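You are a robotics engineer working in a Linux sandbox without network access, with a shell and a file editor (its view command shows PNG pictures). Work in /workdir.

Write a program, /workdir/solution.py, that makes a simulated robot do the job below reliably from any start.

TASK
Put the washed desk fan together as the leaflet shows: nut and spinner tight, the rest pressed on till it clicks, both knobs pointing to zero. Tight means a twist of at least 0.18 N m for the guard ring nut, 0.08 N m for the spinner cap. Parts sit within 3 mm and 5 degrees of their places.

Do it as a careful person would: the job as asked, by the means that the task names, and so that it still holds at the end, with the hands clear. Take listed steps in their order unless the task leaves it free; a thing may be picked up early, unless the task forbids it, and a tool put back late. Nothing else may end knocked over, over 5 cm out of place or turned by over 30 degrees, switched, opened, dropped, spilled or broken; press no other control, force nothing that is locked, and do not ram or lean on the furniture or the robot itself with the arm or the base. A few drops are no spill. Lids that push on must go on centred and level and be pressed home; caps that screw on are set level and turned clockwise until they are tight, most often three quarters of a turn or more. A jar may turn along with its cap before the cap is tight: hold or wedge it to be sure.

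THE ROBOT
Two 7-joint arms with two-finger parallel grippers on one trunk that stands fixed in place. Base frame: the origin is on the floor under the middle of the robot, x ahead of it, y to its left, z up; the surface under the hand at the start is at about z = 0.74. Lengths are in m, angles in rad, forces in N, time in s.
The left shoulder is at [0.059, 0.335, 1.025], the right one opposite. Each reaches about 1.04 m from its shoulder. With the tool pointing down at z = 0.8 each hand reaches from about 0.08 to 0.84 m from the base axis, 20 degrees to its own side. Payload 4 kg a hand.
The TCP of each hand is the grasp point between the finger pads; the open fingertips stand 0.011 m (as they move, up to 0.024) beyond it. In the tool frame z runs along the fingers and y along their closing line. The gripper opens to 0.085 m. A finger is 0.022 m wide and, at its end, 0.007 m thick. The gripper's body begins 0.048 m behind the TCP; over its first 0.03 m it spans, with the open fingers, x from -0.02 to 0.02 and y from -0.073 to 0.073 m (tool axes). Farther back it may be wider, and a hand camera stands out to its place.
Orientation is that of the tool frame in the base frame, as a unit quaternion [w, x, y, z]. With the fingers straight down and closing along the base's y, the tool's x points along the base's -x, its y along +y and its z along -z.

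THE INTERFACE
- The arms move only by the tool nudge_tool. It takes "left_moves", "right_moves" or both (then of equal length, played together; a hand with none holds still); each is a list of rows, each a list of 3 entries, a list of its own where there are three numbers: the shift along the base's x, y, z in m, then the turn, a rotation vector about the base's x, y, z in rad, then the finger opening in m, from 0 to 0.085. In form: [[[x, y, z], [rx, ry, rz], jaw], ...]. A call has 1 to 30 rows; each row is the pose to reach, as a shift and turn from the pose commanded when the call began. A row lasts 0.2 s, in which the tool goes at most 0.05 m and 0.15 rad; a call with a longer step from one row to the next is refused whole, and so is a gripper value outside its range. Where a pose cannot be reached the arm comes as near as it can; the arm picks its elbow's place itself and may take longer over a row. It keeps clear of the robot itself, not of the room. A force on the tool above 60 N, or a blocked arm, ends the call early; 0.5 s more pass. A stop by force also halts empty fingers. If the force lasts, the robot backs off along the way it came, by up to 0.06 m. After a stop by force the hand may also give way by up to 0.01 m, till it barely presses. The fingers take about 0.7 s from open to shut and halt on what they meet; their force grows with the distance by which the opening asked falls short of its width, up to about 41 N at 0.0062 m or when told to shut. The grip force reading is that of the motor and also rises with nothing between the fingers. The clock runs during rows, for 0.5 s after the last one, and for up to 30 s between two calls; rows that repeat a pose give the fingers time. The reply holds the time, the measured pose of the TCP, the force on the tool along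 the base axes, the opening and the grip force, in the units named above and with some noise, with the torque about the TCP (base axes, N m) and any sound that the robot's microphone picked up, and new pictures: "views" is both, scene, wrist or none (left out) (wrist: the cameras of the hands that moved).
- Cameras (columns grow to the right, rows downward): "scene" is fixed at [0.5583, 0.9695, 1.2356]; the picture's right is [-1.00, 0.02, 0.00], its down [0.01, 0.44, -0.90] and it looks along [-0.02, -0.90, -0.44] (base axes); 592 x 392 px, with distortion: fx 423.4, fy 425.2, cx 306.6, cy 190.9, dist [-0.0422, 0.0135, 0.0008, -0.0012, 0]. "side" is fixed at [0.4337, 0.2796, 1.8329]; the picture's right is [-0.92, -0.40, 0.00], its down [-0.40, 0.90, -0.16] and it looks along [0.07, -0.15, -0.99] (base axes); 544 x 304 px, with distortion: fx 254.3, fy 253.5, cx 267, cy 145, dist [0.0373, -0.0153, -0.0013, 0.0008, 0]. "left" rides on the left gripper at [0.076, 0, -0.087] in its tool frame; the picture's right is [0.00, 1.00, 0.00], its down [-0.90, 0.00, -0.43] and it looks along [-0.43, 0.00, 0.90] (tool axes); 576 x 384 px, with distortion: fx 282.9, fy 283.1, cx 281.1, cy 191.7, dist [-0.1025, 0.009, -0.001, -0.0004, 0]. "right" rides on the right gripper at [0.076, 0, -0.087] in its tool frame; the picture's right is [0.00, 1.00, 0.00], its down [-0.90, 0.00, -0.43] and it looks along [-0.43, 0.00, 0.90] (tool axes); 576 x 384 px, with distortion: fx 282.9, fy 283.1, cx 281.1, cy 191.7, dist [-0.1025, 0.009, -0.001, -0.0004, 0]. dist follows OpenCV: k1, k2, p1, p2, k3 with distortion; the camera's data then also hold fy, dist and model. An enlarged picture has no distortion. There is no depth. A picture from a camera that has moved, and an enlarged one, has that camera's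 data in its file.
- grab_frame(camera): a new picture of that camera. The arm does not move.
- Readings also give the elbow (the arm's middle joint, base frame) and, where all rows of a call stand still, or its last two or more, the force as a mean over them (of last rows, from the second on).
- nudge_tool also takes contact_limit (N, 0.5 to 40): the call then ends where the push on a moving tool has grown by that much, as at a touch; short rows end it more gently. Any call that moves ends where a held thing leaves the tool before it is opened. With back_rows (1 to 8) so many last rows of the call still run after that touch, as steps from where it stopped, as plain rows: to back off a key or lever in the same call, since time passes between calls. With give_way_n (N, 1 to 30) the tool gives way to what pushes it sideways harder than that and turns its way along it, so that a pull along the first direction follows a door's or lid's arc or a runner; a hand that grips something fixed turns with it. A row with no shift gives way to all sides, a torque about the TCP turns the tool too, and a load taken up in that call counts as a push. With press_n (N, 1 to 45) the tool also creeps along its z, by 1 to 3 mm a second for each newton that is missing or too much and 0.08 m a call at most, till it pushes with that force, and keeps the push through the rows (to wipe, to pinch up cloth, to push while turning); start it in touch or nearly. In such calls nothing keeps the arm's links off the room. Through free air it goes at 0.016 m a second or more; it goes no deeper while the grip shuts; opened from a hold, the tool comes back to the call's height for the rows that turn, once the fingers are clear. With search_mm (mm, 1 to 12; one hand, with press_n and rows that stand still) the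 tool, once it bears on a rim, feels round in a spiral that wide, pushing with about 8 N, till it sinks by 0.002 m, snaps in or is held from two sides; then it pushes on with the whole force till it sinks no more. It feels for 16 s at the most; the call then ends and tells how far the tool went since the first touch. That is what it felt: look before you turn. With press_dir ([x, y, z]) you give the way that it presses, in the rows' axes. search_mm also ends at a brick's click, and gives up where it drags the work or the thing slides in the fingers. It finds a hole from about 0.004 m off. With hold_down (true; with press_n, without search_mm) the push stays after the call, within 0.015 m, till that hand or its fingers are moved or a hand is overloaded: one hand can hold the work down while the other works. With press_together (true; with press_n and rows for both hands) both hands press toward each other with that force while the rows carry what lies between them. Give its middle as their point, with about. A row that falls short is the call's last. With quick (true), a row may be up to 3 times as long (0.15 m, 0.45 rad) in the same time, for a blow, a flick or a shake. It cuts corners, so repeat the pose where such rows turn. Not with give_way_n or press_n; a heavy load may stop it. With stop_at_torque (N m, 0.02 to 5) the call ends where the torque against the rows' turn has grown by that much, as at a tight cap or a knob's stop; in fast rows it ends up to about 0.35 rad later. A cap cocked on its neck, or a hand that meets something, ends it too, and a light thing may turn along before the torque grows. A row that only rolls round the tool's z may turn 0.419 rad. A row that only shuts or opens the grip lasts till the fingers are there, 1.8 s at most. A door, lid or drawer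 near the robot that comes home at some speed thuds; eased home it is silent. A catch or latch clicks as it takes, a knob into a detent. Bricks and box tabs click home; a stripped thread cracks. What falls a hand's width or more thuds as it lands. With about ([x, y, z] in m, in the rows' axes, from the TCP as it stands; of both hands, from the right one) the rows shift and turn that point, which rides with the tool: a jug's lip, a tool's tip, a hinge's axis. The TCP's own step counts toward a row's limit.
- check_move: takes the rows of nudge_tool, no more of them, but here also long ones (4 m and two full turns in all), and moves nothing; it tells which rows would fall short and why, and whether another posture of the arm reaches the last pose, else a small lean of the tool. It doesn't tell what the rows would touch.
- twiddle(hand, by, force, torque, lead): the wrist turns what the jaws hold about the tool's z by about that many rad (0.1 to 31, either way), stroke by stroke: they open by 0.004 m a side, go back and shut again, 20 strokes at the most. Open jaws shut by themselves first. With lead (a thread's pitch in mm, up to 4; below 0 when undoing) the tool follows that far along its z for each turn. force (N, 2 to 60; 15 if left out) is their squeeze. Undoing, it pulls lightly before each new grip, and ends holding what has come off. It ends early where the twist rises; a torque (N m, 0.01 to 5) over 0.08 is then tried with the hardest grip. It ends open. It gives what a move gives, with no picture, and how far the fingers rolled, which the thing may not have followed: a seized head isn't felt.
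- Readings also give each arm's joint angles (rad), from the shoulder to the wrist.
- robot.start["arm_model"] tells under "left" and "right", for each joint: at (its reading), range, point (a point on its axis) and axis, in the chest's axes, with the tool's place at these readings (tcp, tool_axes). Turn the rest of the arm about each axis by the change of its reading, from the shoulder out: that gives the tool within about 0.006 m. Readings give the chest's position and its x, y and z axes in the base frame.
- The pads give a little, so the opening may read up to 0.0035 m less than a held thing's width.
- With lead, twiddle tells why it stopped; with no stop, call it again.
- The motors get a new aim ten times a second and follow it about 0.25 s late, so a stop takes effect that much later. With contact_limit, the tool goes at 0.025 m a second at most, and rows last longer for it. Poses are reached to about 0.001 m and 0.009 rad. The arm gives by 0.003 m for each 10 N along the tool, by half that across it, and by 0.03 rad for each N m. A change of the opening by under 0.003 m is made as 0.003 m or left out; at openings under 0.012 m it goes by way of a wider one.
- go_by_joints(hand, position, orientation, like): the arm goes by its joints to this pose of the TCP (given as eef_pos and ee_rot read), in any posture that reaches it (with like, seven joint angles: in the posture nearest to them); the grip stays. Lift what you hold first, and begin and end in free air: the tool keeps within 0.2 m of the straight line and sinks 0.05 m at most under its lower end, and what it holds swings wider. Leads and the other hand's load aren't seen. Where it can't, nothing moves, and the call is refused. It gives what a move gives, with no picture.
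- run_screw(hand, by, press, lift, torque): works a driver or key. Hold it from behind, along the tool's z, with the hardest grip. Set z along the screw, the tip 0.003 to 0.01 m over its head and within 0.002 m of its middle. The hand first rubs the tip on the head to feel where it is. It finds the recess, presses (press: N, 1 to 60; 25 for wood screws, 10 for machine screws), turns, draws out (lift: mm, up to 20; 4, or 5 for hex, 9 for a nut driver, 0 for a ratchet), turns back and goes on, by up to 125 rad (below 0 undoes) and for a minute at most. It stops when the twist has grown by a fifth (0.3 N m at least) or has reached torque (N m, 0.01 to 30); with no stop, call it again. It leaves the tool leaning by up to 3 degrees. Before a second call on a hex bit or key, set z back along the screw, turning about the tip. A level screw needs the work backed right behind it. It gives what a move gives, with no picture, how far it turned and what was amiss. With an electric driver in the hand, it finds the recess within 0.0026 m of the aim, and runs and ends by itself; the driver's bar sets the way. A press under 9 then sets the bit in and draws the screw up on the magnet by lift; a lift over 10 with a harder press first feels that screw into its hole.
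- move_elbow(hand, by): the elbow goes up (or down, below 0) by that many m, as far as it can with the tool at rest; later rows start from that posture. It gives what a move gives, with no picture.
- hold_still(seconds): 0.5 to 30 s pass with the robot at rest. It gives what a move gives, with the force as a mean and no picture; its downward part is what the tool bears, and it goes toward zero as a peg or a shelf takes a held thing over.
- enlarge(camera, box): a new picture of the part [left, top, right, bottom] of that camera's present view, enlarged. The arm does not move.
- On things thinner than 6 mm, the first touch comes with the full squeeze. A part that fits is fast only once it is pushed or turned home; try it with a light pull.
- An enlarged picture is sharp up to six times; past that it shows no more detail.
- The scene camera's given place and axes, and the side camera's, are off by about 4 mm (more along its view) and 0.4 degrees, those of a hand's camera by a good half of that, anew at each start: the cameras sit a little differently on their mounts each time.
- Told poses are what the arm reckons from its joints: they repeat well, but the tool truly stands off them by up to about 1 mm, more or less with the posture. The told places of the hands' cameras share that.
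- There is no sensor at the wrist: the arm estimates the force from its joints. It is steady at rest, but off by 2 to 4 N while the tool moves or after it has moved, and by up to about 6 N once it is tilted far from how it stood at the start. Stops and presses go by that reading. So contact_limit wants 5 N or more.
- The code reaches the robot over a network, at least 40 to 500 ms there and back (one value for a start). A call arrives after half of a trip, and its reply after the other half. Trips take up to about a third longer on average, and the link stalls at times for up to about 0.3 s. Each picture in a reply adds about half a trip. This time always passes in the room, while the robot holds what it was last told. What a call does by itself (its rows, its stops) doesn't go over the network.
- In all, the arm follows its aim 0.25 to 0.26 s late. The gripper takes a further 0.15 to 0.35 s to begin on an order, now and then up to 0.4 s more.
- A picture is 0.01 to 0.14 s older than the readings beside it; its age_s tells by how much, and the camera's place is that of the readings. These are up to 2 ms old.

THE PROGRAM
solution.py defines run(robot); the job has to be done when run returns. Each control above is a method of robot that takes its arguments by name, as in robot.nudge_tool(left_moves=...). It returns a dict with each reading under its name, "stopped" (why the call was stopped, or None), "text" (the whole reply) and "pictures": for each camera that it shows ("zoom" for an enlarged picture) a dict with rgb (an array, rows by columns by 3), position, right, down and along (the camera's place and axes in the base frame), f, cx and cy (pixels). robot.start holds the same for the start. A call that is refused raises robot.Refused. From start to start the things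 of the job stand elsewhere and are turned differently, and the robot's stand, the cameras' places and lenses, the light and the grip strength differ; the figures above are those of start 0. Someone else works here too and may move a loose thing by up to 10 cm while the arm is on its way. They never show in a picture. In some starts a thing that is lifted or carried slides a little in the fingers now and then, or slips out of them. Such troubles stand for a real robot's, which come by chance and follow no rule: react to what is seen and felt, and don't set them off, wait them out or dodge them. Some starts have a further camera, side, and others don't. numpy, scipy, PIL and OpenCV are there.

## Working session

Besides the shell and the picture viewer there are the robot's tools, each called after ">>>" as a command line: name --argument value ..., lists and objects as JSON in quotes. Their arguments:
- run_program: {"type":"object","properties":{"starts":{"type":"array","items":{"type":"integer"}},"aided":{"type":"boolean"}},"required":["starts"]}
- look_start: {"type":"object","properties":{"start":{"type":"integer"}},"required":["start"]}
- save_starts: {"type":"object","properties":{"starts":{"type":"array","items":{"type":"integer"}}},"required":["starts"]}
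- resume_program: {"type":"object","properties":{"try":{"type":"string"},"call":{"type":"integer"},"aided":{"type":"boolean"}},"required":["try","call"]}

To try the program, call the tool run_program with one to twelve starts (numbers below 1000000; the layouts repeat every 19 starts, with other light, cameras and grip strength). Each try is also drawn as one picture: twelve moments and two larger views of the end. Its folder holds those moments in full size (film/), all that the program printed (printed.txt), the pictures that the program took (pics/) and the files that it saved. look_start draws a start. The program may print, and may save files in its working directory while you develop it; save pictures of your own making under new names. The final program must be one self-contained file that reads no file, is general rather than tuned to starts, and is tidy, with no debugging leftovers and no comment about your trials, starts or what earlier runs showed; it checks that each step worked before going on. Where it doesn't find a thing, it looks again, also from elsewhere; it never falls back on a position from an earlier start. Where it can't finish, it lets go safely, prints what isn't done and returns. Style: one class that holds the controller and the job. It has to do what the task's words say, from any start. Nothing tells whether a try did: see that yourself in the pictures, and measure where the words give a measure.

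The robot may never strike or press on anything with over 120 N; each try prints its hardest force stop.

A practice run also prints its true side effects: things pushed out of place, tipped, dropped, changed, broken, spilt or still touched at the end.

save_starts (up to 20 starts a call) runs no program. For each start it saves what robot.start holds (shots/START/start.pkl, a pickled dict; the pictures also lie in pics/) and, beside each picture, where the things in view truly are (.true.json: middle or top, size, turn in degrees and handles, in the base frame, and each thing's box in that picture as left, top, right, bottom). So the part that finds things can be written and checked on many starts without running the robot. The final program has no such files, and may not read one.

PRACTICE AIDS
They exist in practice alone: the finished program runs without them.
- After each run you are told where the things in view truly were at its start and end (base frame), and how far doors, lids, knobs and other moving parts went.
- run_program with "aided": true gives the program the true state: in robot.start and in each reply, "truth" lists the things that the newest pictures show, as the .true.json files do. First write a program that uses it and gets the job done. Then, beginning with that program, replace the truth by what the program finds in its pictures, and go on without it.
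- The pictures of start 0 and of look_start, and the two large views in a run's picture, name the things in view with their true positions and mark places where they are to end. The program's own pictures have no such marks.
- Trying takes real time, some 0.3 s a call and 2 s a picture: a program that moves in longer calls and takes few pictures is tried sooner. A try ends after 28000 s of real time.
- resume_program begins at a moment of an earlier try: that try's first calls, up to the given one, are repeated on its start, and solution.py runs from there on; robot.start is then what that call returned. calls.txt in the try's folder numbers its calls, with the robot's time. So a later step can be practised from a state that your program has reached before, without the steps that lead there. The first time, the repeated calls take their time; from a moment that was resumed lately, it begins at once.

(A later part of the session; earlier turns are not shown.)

```bash
cd /workdir && cat build.sh && wc -l src/*.py dev/*.py && cat src/a_head.py
```

```text
#!/bin/bash
cd /workdir
cat src/a_head.py src/b_class.py > src/final.py
if [ "$1" = final ]; then cp src/final.py solution.py; else cat src/final.py src/dev_hooks.py $2 > solution.py; fi
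python3 -c "import solution" && wc -l solution.py
   542 src/a_head.py
   869 src/b_class.py
    76 src/dev_hooks.py
  1411 src/final.py
    35 dev/col.py
    72 dev/collect.py
    65 dev/det.py
     9 dev/drops.py
    14 dev/ed.py
    60 dev/fit.py
    14 dev/holds.py
    27 dev/inject.py
    13 dev/ld.py
    34 dev/plan_test.py
    16 dev/show.py
    15 dev/t1.py
    14 dev/t2.py
    35 dev/t3.py
    24 dev/t4.py
    21 dev/t_pose.py
    15 dev/t_stray.py
    45 dev/x_dropdata.py
    25 dev/x_drops.py
  3451 total
"""Put the desk fan together in the order of its leaflet, seeing with the two hand cameras.

Lengths are in m, angles in rad, forces in N, all in the robot's base frame. A part's position is
the middle of its top. A hand's bearing is the direction in which its camera stands out, its lean
swings the fingers toward the camera's side, and its twist is the bearing as seen from the shoulder.
"""
from functools import lru_cache, partial
from itertools import product
from types import SimpleNamespace

import cv2
import numpy as np
from scipy.optimize import least_squares
from scipy.spatial.transform import Rotation

UP = np.array([0., 0., 1.])
TABLE, TRAY_FLOOR, TRAY_RIM = .740, .744, .751
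TRAY_HALF = np.array([.158, .128])
CELL = .002
GRID = np.stack(np.meshgrid(np.arange(.2, .9, CELL), np.arange(-.66, .72, CELL), indexing='ij'), -1)

SIDE, OTHER = {'left': 1, 'right': -1}, {'left': 'right', 'right': 'left'}
SHOULDER = {hand: np.array([.06, .33 * side, 1.025]) for hand, side in SIDE.items()}
WRIST, FOLDED, REACH, MOST_TWIST, OPEN = .3095, .27, .722, 2.5, .085
LEANS = (0., .15, .3, .42)
CAMERA = np.array([.0755, 0, -.087])
CAMERA_AXES = np.array([[0, -.9026, -.4305], [1, 0, 0], [0, -.4305, .9026]])

# The base, measured from the motor's axis; its y runs from the knobs' edge toward the motor.
PLATE, PLATE_TOP, BOSS_TOP, SHAFT_TOP = np.array([[-.0775, -.13], [.0775, .07]]), .770, .888, .930
HEAD_BOTTOM, PITCH = .865, .001
LEVELS = np.array([.757, .785, .81, .885, .905, .925, .945, .965])
PINS = {'speed knob': (-.04, -.095), 'timer knob': (.04, -.095)}

# An outline is what shows of an upright thing from above: profiles of (radius, height over its top).
# A shape is a part's whole section from top to underside: (radius, height over its middle). Both in mm.
DISC = [[(16., 0)]]
SET_KNOB = [[(13., 0), (13.6, -.5), (13.75, -1.5), (16., -17)]]
BOSS = [[(13.3, 0)], [(7., 4)], [(3., 42)]]
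KNOB = dict(
    height=.017, radius=.014, width=.0277, depth=.013, entry=.796, rest=.787, seat=.787, fix='press',
    outline=[[(13., 0), (13.6, -.5), (13.75, -1.5), (13.85, -16.5)]],
    shape=[(13.6, 8), (13.9, -8.5), (3.2, -7.6)])

# In the leaflet's order. The fingertips grip at `depth` under a part's top, at `offset` from its
# axis; `flipped` tells the grip when it lies upside down. Its top stands at `entry` as it meets its
# mate, at `rest` once on it, and at `seat` when home. Its round `face` shows its `hue`.
PARTS = {name: SimpleNamespace(**{'offset': 0, 'aside': 0, 'face': spec['radius'], 'flipped': {}, **spec})
         for name, spec in {
    'speed knob': dict(KNOB, hue='blue'),
    'timer knob': dict(KNOB, hue='orange'),
    'rear guard': dict(
        height=.036, radius=.08, width=.004, depth=.011, entry=.924, rest=.906, seat=.906, fix='lay',
        hue='plain', face=.0314, offset=.0785,
        outline=[[(14.2, -33.1)], [(31.4, -33.1)], [(79.85, 0)]],
        shape=[(14.2, -15), (31.4, -15), (80, 18), (31.4, -18), (14.2, -18)]),
    'ring nut': dict(
        height=.014, radius=.023, width=.0458, depth=.011, entry=.902, rest=.893, seat=.887, fix='screw',
        hue='plain', torque=.2,
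        outline=[[(22.9, 0), (22.9, -14)], [(13.8, 0)]],
        shape=[(13.8, 7), (22.9, 7), (22.9, -7), (13.8, -7)]),
    'rotor': dict(
        height=.028, radius=.065, width=.038, depth=.009, entry=.958, rest=.920, seat=.920, fix='lay',
        hue='blue', aside=.1, flipped=dict(depth=.006),
        outline=[[(19., 0)], [(3.25, 0)]],
        shape=[(3.25, 14), (19, 14), (65.5, -6), (19, -14), (3.3, -13)]),
    'spinner': dict(
        height=.016, radius=.014, width=.0278, depth=.013, entry=.946, rest=.939, seat=.936, fix='screw',
        hue='plain', torque=.125,
        outline=[[(12., -.3), (14.03, -4.5), (14., -16)]],
        shape=[(12, 7.7), (14, 3), (14, -8), (3.3, -7.5)]),
    'front guard': dict(
        height=.055, radius=.084, width=.0482, depth=.0085, entry=.961, rest=.9545, seat=.9545, fix='press',
        hue='green', face=.024, aside=.1, flipped=dict(width=.004, depth=.01, offset=.082),
        outline=[[(24.1, 0)], [(18.15, 0)]],
        shape=[(18.15, 27.5), (24.1, 27.5), (83.8, -15), (83.8, -27.5), (23.8, 12.5)]),
    'hub cover': dict(
        height=.018, radius=.024, width=.0476, depth=.0095, entry=.9725, rest=.966, seat=.966, fix='press',
        hue='yellow', flipped=dict(depth=.015),
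        outline=[[(23.65, -2), (23.65, -11.5)]],
        shape=[(23.65, 7.5), (23.65, -3), (18, -9)]),
}.items()}


# Geometry

def wrap(angle):
    return (angle + np.pi) % (2 * np.pi) - np.pi


def spin(vector):
    return Rotation.from_rotvec(vector).as_matrix()


def turn_of(matrix):
    return Rotation.from_matrix(matrix).as_rotvec()


def about_z(angle):
    cos, sin = np.cos(angle), np.sin(angle)
    return np.array([[cos, -sin, 0], [sin, cos, 0], [0, 0, 1]])


def direction(vector):
    return np.arctan2(vector[1], vector[0])


def apart(a, b):
    """Level distance between points."""
    return np.linalg.norm(np.asarray(a)[..., :2] - np.asarray(b)[..., :2], axis=-1)


def spokes(count):
    angles = np.arange(count) * 2 * np.pi / count
    return np.c_[np.cos(angles), np.sin(angles), np.zeros(count)]


def attitude(bearing, lean=0.):
    return about_z(bearing) @ spin([0, -lean, 0]) @ np.diag([1., -1., -1.])


def bearing_of(axes):
    return direction(axes[:, 1]) + np.pi / 2


def lean_of(axes, up=UP):
    return np.arctan2(up @ axes[:, 0], -up @ axes[:, 2])


def heading(hand, point):
    return direction(np.asarray(point)[:2] - SHOULDER[hand][:2])


def twist_of(hand, point, axes):
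    return wrap(bearing_of(axes) - heading(hand, point))


def within_reach(hand, point, axes):
    """The point itself, or the nearest one at its height that the tool reaches in this attitude."""
    wrist = point - WRIST * axes[:, 2] - SHOULDER[hand]
    least, most = np.sqrt(np.maximum(np.square([FOLDED, REACH]) - wrist[2] ** 2, 0)) / np.hypot(*wrist[:2])
    return point + wrist * [1, 1, 0] * (np.clip(1, least, most) - 1)


def strain(hand, point, axes):
    """How awkward a pose is for the arm; infinite if it is out of reach."""
    twist = abs(twist_of(hand, point, axes))
    stretch = np.linalg.norm(point - WRIST * axes[:, 2] - SHOULDER[hand])
    if twist > MOST_TWIST or not FOLDED < stretch < REACH:
        return np.inf
    return .3 * twist + 3 * max(0, twist - 1.8) + 30 * max(0, stretch - REACH + .03, FOLDED + .07 - stretch)


def tip_length(gap):
    """How far the fingertips stand beyond the TCP at this opening."""
    return np.sqrt(.05715 ** 2 - (gap / 2 - .00538) ** 2) - .0324


def hand_points(opening, gap):
    """Corners of the fingers, body and camera in the tool frame, while closing down to gap."""
    points = [(x, side * y, tip_length(gap) - height)
              for side, x, height in product((-1, 1), (-.011, 0, .011), (0, .006, .012, .025, .05))
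              for y in (gap / 2, opening / 2 + .003, opening / 2 + .008 + .45 * height)]
    points += [(x, side * min(.073, opening / 2 + .04), -.048) for x in (-.02, .02) for side in (-1, 1)]
    points += list(product((.055, .1), (-.03, 0, .03), (-.07,)))
    return np.vstack([points] + [spokes(12) * .043 - back * UP for back in (.078, .105, .135, .17)])


def way_in(axes):
    """From where the hand comes to a grasp: from above or, leaning back, along its fingers."""
    return .05 * UP if axes[2, 0] > -.1 else -.14 * axes[:, 2]


def clearance(points, posts, below=False):
    """Least gap between the points and upright posts, given as rows of x, y, radius, top and bottom.

    The room below a post counts as free only if that is asked for.
    """
    posts = posts[apart(posts, points.mean(0)) < posts[:, 2] + .2]
    gaps = np.maximum(apart(points[:, None], posts) - posts[:, 2], points[:, 2:] - posts[:, 3])
    return (np.maximum(gaps, posts[:, 4] - points[:, 2:]) if below else gaps).min(initial=.1)


def rectangle(corners, centre, angle):
    """Points along the edge of a rectangle that is turned about its origin and set at centre."""
    (x0, y0), (x1, y1) = corners
    ends = np.array([(x0, y0), (x1, y0), (x1, y1), (x0, y1), (x0, y0)])
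    edge = np.vstack([np.linspace(a, b, int(apart(a, b) / .006)) for a, b in zip(ends, ends[1:])])
    return centre + edge @ about_z(angle)[:2, :2].T


def inside(points, corners, centre, angle, margin=0.):
    local = (np.asarray(points)[..., :2] - centre) @ about_z(angle)[:2, :2]
    return ((local > corners[0] - margin) & (local < corners[1] + margin)).all(-1)


def posts_at(spots, radius, top, bottom=0.):
    spots = np.atleast_2d(spots)[:, :2]
    return np.c_[spots, np.tile([radius, top, bottom], (len(spots), 1))]


# Pictures

def project(pic, points):
    rays = points - pic['position']
    depth = np.maximum(rays @ pic['along'], 1e-3)
    u, v = rays @ pic['right'] / depth, rays @ pic['down'] / depth
    if 'dist' in pic:
        k1, k2, p1, p2, k3 = pic['dist']
        r2 = u * u + v * v
        k = 1 + r2 * (k1 + r2 * (k2 + r2 * k3))
        u, v = (u * k + 2 * p1 * u * v + p2 * (r2 + 2 * u * u),
                v * k + p1 * (r2 + 2 * v * v) + 2 * p2 * u * v)
    return np.stack([pic['cx'] + pic['f'] * u, pic['cy'] + pic.get('fy', pic['f']) * v], -1)


def remount(pic, error):
    """The picture with its camera shifted and turned by a mounting error, in the camera's axes."""
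    axes = np.column_stack([pic['right'], pic['down'], pic['along']])
    right, down, along = (axes @ spin(error[3:])).T
    return dict(pic, position=pic['position'] + axes @ error[:3], right=right, down=down, along=along)


def pixels_per_metre(pic, point):
    return pic['f'] / ((point - pic['position']) @ pic['along'])


def tones(rgb):
    """Blue against red, green against both, and lightness, on a log scale."""
    red, green, blue = np.moveaxis(np.log(rgb.astype(np.float32) + 8), -1, 0)
    return np.dstack([blue - red, green - (red + blue) / 2, (red + green + blue) / 3])


def weighted(image):
    return image * np.float32([2.5, 3.5, .8])


def sample(image, pixels):
    pixels = pixels.astype(np.float32)
    return cv2.remap(image, pixels[..., 0], pixels[..., 1], cv2.INTER_LINEAR)


def ramp(value, zero, one):
    return np.clip((value - zero) / (one - zero), 0, 1)


# Measuring round things in enlarged pictures

def normals_of(pic, points, tangents):
    """A curve's normals in the picture."""
    along = project(pic, points + .01 * tangents) - project(pic, points)
    return np.c_[-along[:, 1], along[:, 0]] / np.linalg.norm(along, axis=1)[:, None]


def contour(pic, outline, centre, count):
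    """Points of an outline's silhouette about its centre, and their outward normals in the picture."""
    out, eye = spokes(count), pic['position'] - centre
    points = []
    for profile in outline:
        radius, height = np.array(profile).T / 1000
        widest = np.argmax((radius - (out @ eye)[:, None]) / (eye[2] - height), 1)
        points.append(out * radius[widest, None] + np.outer(height[widest], UP))
    points = np.vstack(points)
    return points, normals_of(pic, centre + points, np.cross(UP, points))


def edge_finder(pic, blur):
    """A function that tells, for rows of pixels, how strong an edge across each row's normal is."""
    image = cv2.GaussianBlur(weighted(tones(pic['rgb'])), (0, 0), blur) * (blur * 1.25)
    slopes = cv2.Sobel(image, -1, 1, 0, ksize=1), cv2.Sobel(image, -1, 0, 1, ksize=1)

    def strength(pixels, normals):
        gx, gy = (sample(slope, pixels) for slope in slopes)
        nx, ny = normals.T[:, :, None, None]
        return np.maximum(np.linalg.norm(gx * nx + gy * ny, axis=-1)
                          - np.linalg.norm(gx * ny - gy * nx, axis=-1), 0)
    return strength


def nearest_edges(strength, pixels, normals, width):
    """The edge that each pixel has within width along its normal, and how far that can be trusted."""
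    offsets, rows = np.linspace(-1.5, 1.5, 61) * width, np.arange(len(pixels))
    edges = strength(pixels[:, None] + offsets[:, None] * normals[:, None], normals)
    best = np.clip(np.argmax(edges * np.exp(-.5 * (offsets / width) ** 2), 1), 1, 59)
    for _ in range(6):
        here = edges[rows, best]
        best = np.clip(best + (edges[rows, best + 1] > here) - (edges[rows, best - 1] > here), 1, 59)
    height = edges[rows, best]
    trust = np.sqrt(height / (height + .15)) * (height > .05) * (abs(offsets[best]) < 1.4 * width)
    return pixels + offsets[best, None] * normals, trust


def fit_outline(pic, outline, centre, span):
    """Fit a level outline near centre; returns its centre and the share of it that lies on edges."""
    scale = pixels_per_metre(pic, centre)
    step = max(.0004, 1 / scale, span / 30)
    steps = np.arange(-span, span + step / 2, step)
    shifts = np.stack(np.meshgrid(steps, steps, [0]), -1).reshape(-1, 3)
    points, normals = contour(pic, outline, centre, 72)
    edges = edge_finder(pic, max(1, .6 * step * scale))(
        project(pic, (centre + points)[:, None] + shifts), normals)
    centre = guess = centre + shifts[np.argmax((edges / (edges + .2)).mean(0))]
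    strength = edge_finder(pic, 1.5)

    def misses(middle):
        return ((project(pic, middle + points) - found) * normals).sum(1) / scale

    def residuals(middle):
        return np.r_[1000 * trust * misses(middle), (middle - guess) * [1, 1, 3]]

    for band in (.0012, .0007, .0004, .0003):
        points, normals = contour(pic, outline, centre, 120)
        found, trust = nearest_edges(strength, project(pic, centre + points), normals, max(band * scale, 1.5))
        centre = least_squares(residuals, centre, loss='cauchy', f_scale=band * 400, x_scale=.001).x
    shown = ((found > 0) & (found < pic['rgb'].shape[1::-1])).all(1)
    hits = shown & (trust > 0) & (abs(misses(centre)) < max(.0003, .8 / scale))
    return centre, hits.mean() / max(shown.mean(), .7)


def rims(pic, shape, centre, frame, count):
    """Points on those circles of a shape that face the camera, and their normals in the picture."""
    out, eye = spokes(count), (pic['position'] - centre) @ frame
    profile = np.array([(0, shape[0][1]), *shape, (0, shape[-1][1])]) / 1000
    (radius, height), (outward, upward) = profile[1:].T, np.diff(profile, axis=0).T
    facing = outward * (eye[2] - height) > upward * ((out @ eye)[:, None] - radius)
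    spoke, circle = np.nonzero(facing[:, :-1] | facing[:, 1:])
    points = (out[spoke] * radius[circle, None] + np.outer(height[circle], UP)) @ frame.T
    return points, normals_of(pic, centre + points, np.cross(frame[:, 2], points))


def rough_poses(pics, shape, centre):
    """The best fitting poses of a shape near centre, from a search over shifts and tilts."""
    radius, height = abs(np.array(shape)).max(0) / 1000
    steps = np.arange(-.036, .0361, .0015)
    shifts = np.stack(np.meshgrid(steps[12:-12], steps[12:-12], steps[abs(steps) < height + .013]), -1)
    shifts = shifts.reshape(-1, 1, 3)
    scales = [pixels_per_metre(pic, centre) for pic in pics]
    finders = [edge_finder(pic, max(1, .0008 * scale)) for pic, scale in zip(pics, scales)]
    cells = [((project(pic, centre + shifts) - project(pic, centre)) / scale - steps[0]) / .0015
             for pic, scale in zip(pics, scales)]
    square, poses, spacing = np.dstack(np.meshgrid(steps, steps)).reshape(-1, 2), [], max(.14, .0036 / radius)
    for tilt in np.linspace(0, np.pi, round(np.pi / spacing) + 1):
        for way in spokes(int(2 * np.pi * np.sin(tilt) / spacing) + 1) if radius < .02 or np.sin(tilt) < .65 else ():
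            frame, match = spin(tilt * way), 0
            for pic, scale, strength, cell in zip(pics, scales, finders, cells):
                points, normals = rims(pic, shape, centre, frame, 20)
                edges = strength(project(pic, centre + points)[:, None] + square * scale, normals)
                match = match + sample(np.float32(edges / (edges + .15)).mean(0).reshape(len(steps), -1), cell)
            poses.append((match.max(), centre + shifts[match.argmax(), 0], frame))
    return [pose[1:] for pose in sorted(poses, key=lambda pose: -pose[0])[:4]]


def fit_pose(pics, shape, centre, frame):
    """Refine a shape's pose in several pictures; returns how strong an edge each point has, and the pose."""
    finders, scales = [edge_finder(pic, 1.5) for pic in pics], [pixels_per_metre(pic, centre) for pic in pics]

    def misses(change):
        return np.concatenate([
            ((project(pic, centre + change[:3] + points @ spin(frame[:, :2] @ change[3:]).T) - found)
             * normals).sum(1) / scale for pic, scale, (points, normals), (found, _) in zip(pics, scales, drawn, edges)])

    for band in (.002, .0014, .001, .0007, .0005):
        drawn = [rims(pic, shape, centre, frame, 60) for pic in pics]
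        edges = [nearest_edges(strength, project(pic, centre + points), normals, max(band * scale, 1.5))
                 for pic, scale, strength, (points, normals) in zip(pics, scales, finders, drawn)]
        trust = np.concatenate([trust for _, trust in edges])
        change = least_squares(lambda change: 1000 * trust * misses(change), np.zeros(5), loss='cauchy',
                               f_scale=band * 400, x_scale=[.001, .001, .001, .05, .05]).x
        hits = trust ** 2 * (abs(misses(change)) < .0004 + .8 / min(scales))
        centre, frame = centre + change[:3], spin(frame[:, :2] @ change[3:]) @ frame
    return hits, centre, frame


def find_pose(pics, shape, centre):
    """The middle and the top's direction of a shape near centre, and the share of it that lies on edges."""
    fits = [fit_pose(pics, shape, middle, frame * [1, sign, sign])
            for middle, frame in rough_poses(pics, shape, centre) for sign in (1, -1)]
    par = .7 * max(fit[0].mean() for fit in fits)
    hits, middle, frame = max(fits, key=lambda fit: np.sum(fit[0] - par))
    return middle, frame[:, 2], hits.mean()


def pointer_angle(pic, centre):
    """Direction of the white bar on a knob, or None if it does not show."""
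    whiteness = np.log(cv2.GaussianBlur(pic['rgb'].min(-1).astype(np.float32), (0, 0), 1) + 8)
    out, radii = spokes(360), np.linspace(.0045, .0115, 15)
    strips = [sample(whiteness, project(pic, centre + radii[:, None, None] * out + aside * np.cross(UP, out)))
              for aside in (-.0005, .0005, -.0022, .0022)]
    ridge = (np.minimum(*strips[:2]) - np.maximum(*strips[2:])).mean(0)
    if ridge.max() < .08:
        return None
    angle, across = direction(np.maximum(ridge - ridge.max() / 2, 0) @ out), np.linspace(-.0024, .0024, 97)
    along, aside = about_z(angle).T[:2]
    slope = np.gradient(sample(whiteness, project(
        pic, centre + radii[:, None, None] * along + across[:, None] * aside)), axis=1)
    edges = [np.maximum(sign * slope - .4 * (sign * slope).max(1, keepdims=True), 1e-9) for sign in (1, -1)]
    middle = sum(edge @ across / edge.sum(1) for edge in edges) / 2
    return angle + np.median((middle[7:] - middle[:-7]) / (radii[7] - radii[0]))


# Finding things in wide pictures

def plan_view(pic):
    """A function that lays the picture on the grid at a height: tones against the table's, and a mask."""
    image = cv2.GaussianBlur(tones(pic['rgb']), (0, 0), .7)

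    @lru_cache(None)
    def layer(height):
        points = np.dstack([GRID, np.full(GRID.shape[:2], height)])
        pixels, rays = project(pic, points), points - pic['position']
        u, v = np.moveaxis(pixels, -1, 0)
        past_fingers = (v < 226) | ((v < 340) & (abs(u - 283) < 80))
        ahead = rays @ pic['along'] > .55 * np.linalg.norm(rays, axis=-1)
        return sample(image, pixels), np.float32((u > 1) & (u < 574) & (v > 1) & past_fingers & ahead)

    colours, shown = layer(.745)
    ground = colours[(shown > 0) & (GRID[..., 0] > .35) & (GRID[..., 0] < .8)]
    neutral = np.median(ground[ground[:, 2] >= np.percentile(ground[:, 2], 35)], 0)
    return lambda height: (layer(height)[0] - neutral, layer(height)[1])


def annulus(inner, outer):
    """An averaging kernel on the grid, and each of its cells' doubled direction."""
    cells = np.arange(-int(outer / CELL) - 1, int(outer / CELL) + 2) * CELL
    x, y = np.meshgrid(cells, cells, indexing='ij')
    radius = np.hypot(x, y)
    kernel = ramp(radius, inner - CELL / 2, inner + CELL / 2) * ramp(radius, outer + CELL / 2, outer - CELL / 2)
    return np.float32(kernel / kernel.sum()), np.float32(2 * np.arctan2(y, x))


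def grain(view, height):
    """Cosine and sine of the edges' doubled direction on the grid, and where they are known."""
    colours, shown = view(height)
    gx, gy = np.gradient(weighted(colours), axis=(0, 1))
    shown = cv2.erode(shown, np.ones((3, 3)))
    weight = shown / ((gx * gx + gy * gy).sum(-1) + .03 ** 2)
    return (gx * gx - gy * gy).sum(-1) * weight, (2 * gx * gy).sum(-1) * weight, shown


HUES = {
    'blue': lambda b, g, l: ramp(b, .3, .5) * ramp(g, .2, .12),
    'green': lambda b, g, l: ramp(g, .08, .16) * ramp(b, 0, .12),
    'orange': lambda b, g, l: ramp(b, -.22, -.4) * ramp(g + .25 * b, .03, -.03),
    'yellow': lambda b, g, l: ramp(b, -.2, -.35) * ramp(g + .25 * b, 0, .05),
    'plain': lambda b, g, l: (ramp(b, .3, .18) * ramp(b, -.45, -.3) * ramp(abs(g), .12, .07)
                              * ramp(l, -1.5, -1.1)),
    'vivid': lambda b, g, l: np.max([ramp(b, .4, .55), ramp(b, -.3, -.45), ramp(g, .08, .16)], 0),
    'cool': lambda b, g, l: b,
    'light': lambda b, g, l: l,
}


def ring_mean(view, hue, height, inner, outer, unseen=0.):
    """The mean of a hue over a ring about each cell of the grid."""
    (colours, shown), (kernel, _) = view(height), annulus(inner, outer)
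    total = cv2.filter2D(np.float32(HUES[hue](*np.moveaxis(colours, -1, 0))) * shown, -1, kernel)
    share = cv2.filter2D(shown, -1, kernel)
    return np.where(share > .55, total / np.maximum(share, .1), unseen)


def roundness(view, height, radius):
    """How much of a circle about each cell of the grid lies on edges (0 to 1)."""
    cos, sin, shown = grain(view, height)
    kernel, angle = annulus(radius - .75 * CELL, radius + .75 * CELL)
    match = cv2.filter2D(cos, -1, kernel * np.cos(angle)) + cv2.filter2D(sin, -1, kernel * np.sin(angle))
    return ramp(match / np.maximum(cv2.filter2D(shown, -1, kernel), .6), 0, .9)


def likeness(view, name):
    """For each cell of the grid, how much the picture looks like the thing standing there (0 to 1)."""
    mean, circle = partial(ring_mean, view), partial(roundness, view)
    hue = 'blue' if 'speed' in name else 'orange'
    if 'knob' in name:
        return (mean(hue, .755, 0, .011) * ramp(mean(hue, .755, .021, .028, 1), .2, .05)
                * ramp(mean('green', .755, .019, .026), .7, .3) * circle(.755, .014))
    if 'disc' in name:
        return mean(hue, .77, .005, .014) * mean('green', .77, .019, .026) * circle(.77, .016)
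    if name == 'rear guard':
        return (np.sqrt(circle(.78, .079) * (circle(.747, .031) + circle(.747, .014)) / 2)
                * ramp(mean('light', .747, .017, .028) - mean('light', .755, .04, .07), -.1, .1)
                * ramp(mean('vivid', .76, 0, .08), .2, .05))
    if name == 'ring nut':
        return (ramp(mean('cool', .758, .015, .021) - mean('cool', .745, .03, .036, 9), 0, .08)
                * ramp(mean('light', .745, .03, .036) - mean('light', .751, .013, .023), -.2, .05)
                * np.sqrt(circle(.758, .023) * circle(.758, .014))
                * ramp(mean('vivid', .752, 0, .024), .3, .1))
    if name == 'rotor':
        return (ramp(mean('blue', .76, .02, .055), .3, .6) * (1 - mean('blue', .755, .072, .085))
                * (circle(.772, .019) + circle(.772, .003) + circle(.758, .064)) / 2.2)
    if name == 'spinner':
        return (ramp(mean('cool', .758, 0, .01) - mean('cool', .745, .02, .026, 9), .02, .1)
                * ramp(mean('light', .758, 0, .01) - mean('light', .745, .02, .026), -.2, .05)
                * ramp(mean('vivid', .752, 0, .024), .25, .05) * mean('plain', .745, .02, .026)
                * circle(.755, .014))
    if name == 'front guard':
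        return (mean('green', .799, 0, .022) * ramp(mean('green', .785, .034, .06), .6, .25)
                * (circle(.799, .024) + circle(.752, .084)) / 1.8)
    if name == 'hub cover':
        return mean('yellow', .757, 0, .021) * (1 - mean('yellow', .757, .031, .038)) * circle(.757, .024)
    return circle(.905, .08) * ramp(mean('vivid', .77, 0, .07), .1, .3)


def stray_likeness(pics, part):
    """For each level and cell, how much all the pictures look like the part lying there in any way."""
    scores = np.zeros((len(LEVELS), *GRID.shape[:2]))
    counts = np.zeros_like(scores)
    for view in map(plan_view, pics):
        for level, height in enumerate(LEVELS):
            face = ring_mean(view, part.hue, height, .6 * part.face, .8 * part.face, -1)
            scores[level] += np.maximum(face, 0) * roundness(view, height, part.face)
            counts[level] += face >= 0
    return scores / np.maximum(counts, 2)


def peak(scores):
    """The best spot on the grid and its score."""
    cell = np.unravel_index(scores.argmax(), scores.shape)
    return GRID[cell], scores[cell]


def find_trays(pics):
    """Centre and turn of each rectangle with a tray's size."""
    cos, sin, shown = np.sum([grain(plan_view(pic), TRAY_RIM) for pic in pics], 0)
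    cos, sin = cos / np.maximum(shown, 1), sin / np.maximum(shown, 1)
    size, (long, wide) = cos.shape[::-1], np.int_(np.round(TRAY_HALF / CELL))
    best, turns = np.zeros_like(cos), np.zeros_like(cos)
    for angle in np.radians(np.arange(-45, 46)):
        warp = cv2.getRotationMatrix2D((size[0] / 2, size[1] / 2), -np.degrees(angle), 1)
        across = cv2.warpAffine(np.float32(cos * np.cos(2 * angle) + sin * np.sin(2 * angle)), warp, size)
        ends, sides = cv2.blur(across, (115, 3)), cv2.blur(-across, (3, 145))
        edges = [np.roll(ends, long, 0), np.roll(ends, -long, 0), np.roll(sides, wide, 1), np.roll(sides, -wide, 1)]
        match = cv2.warpAffine(np.prod(np.maximum(edges, .02), 0) ** .25, warp, size,
                               flags=cv2.INTER_LINEAR | cv2.WARP_INVERSE_MAP)
        turns[match > best] = angle
        best = np.maximum(best, match)
    trays = []
    while len(trays) < 2 and best.max() > .45:
        centre, _ = peak(best)
        trays.append((centre, float(turns.flat[best.argmax()])))
        best[apart(GRID, centre) < .25] = 0
    return trays
```

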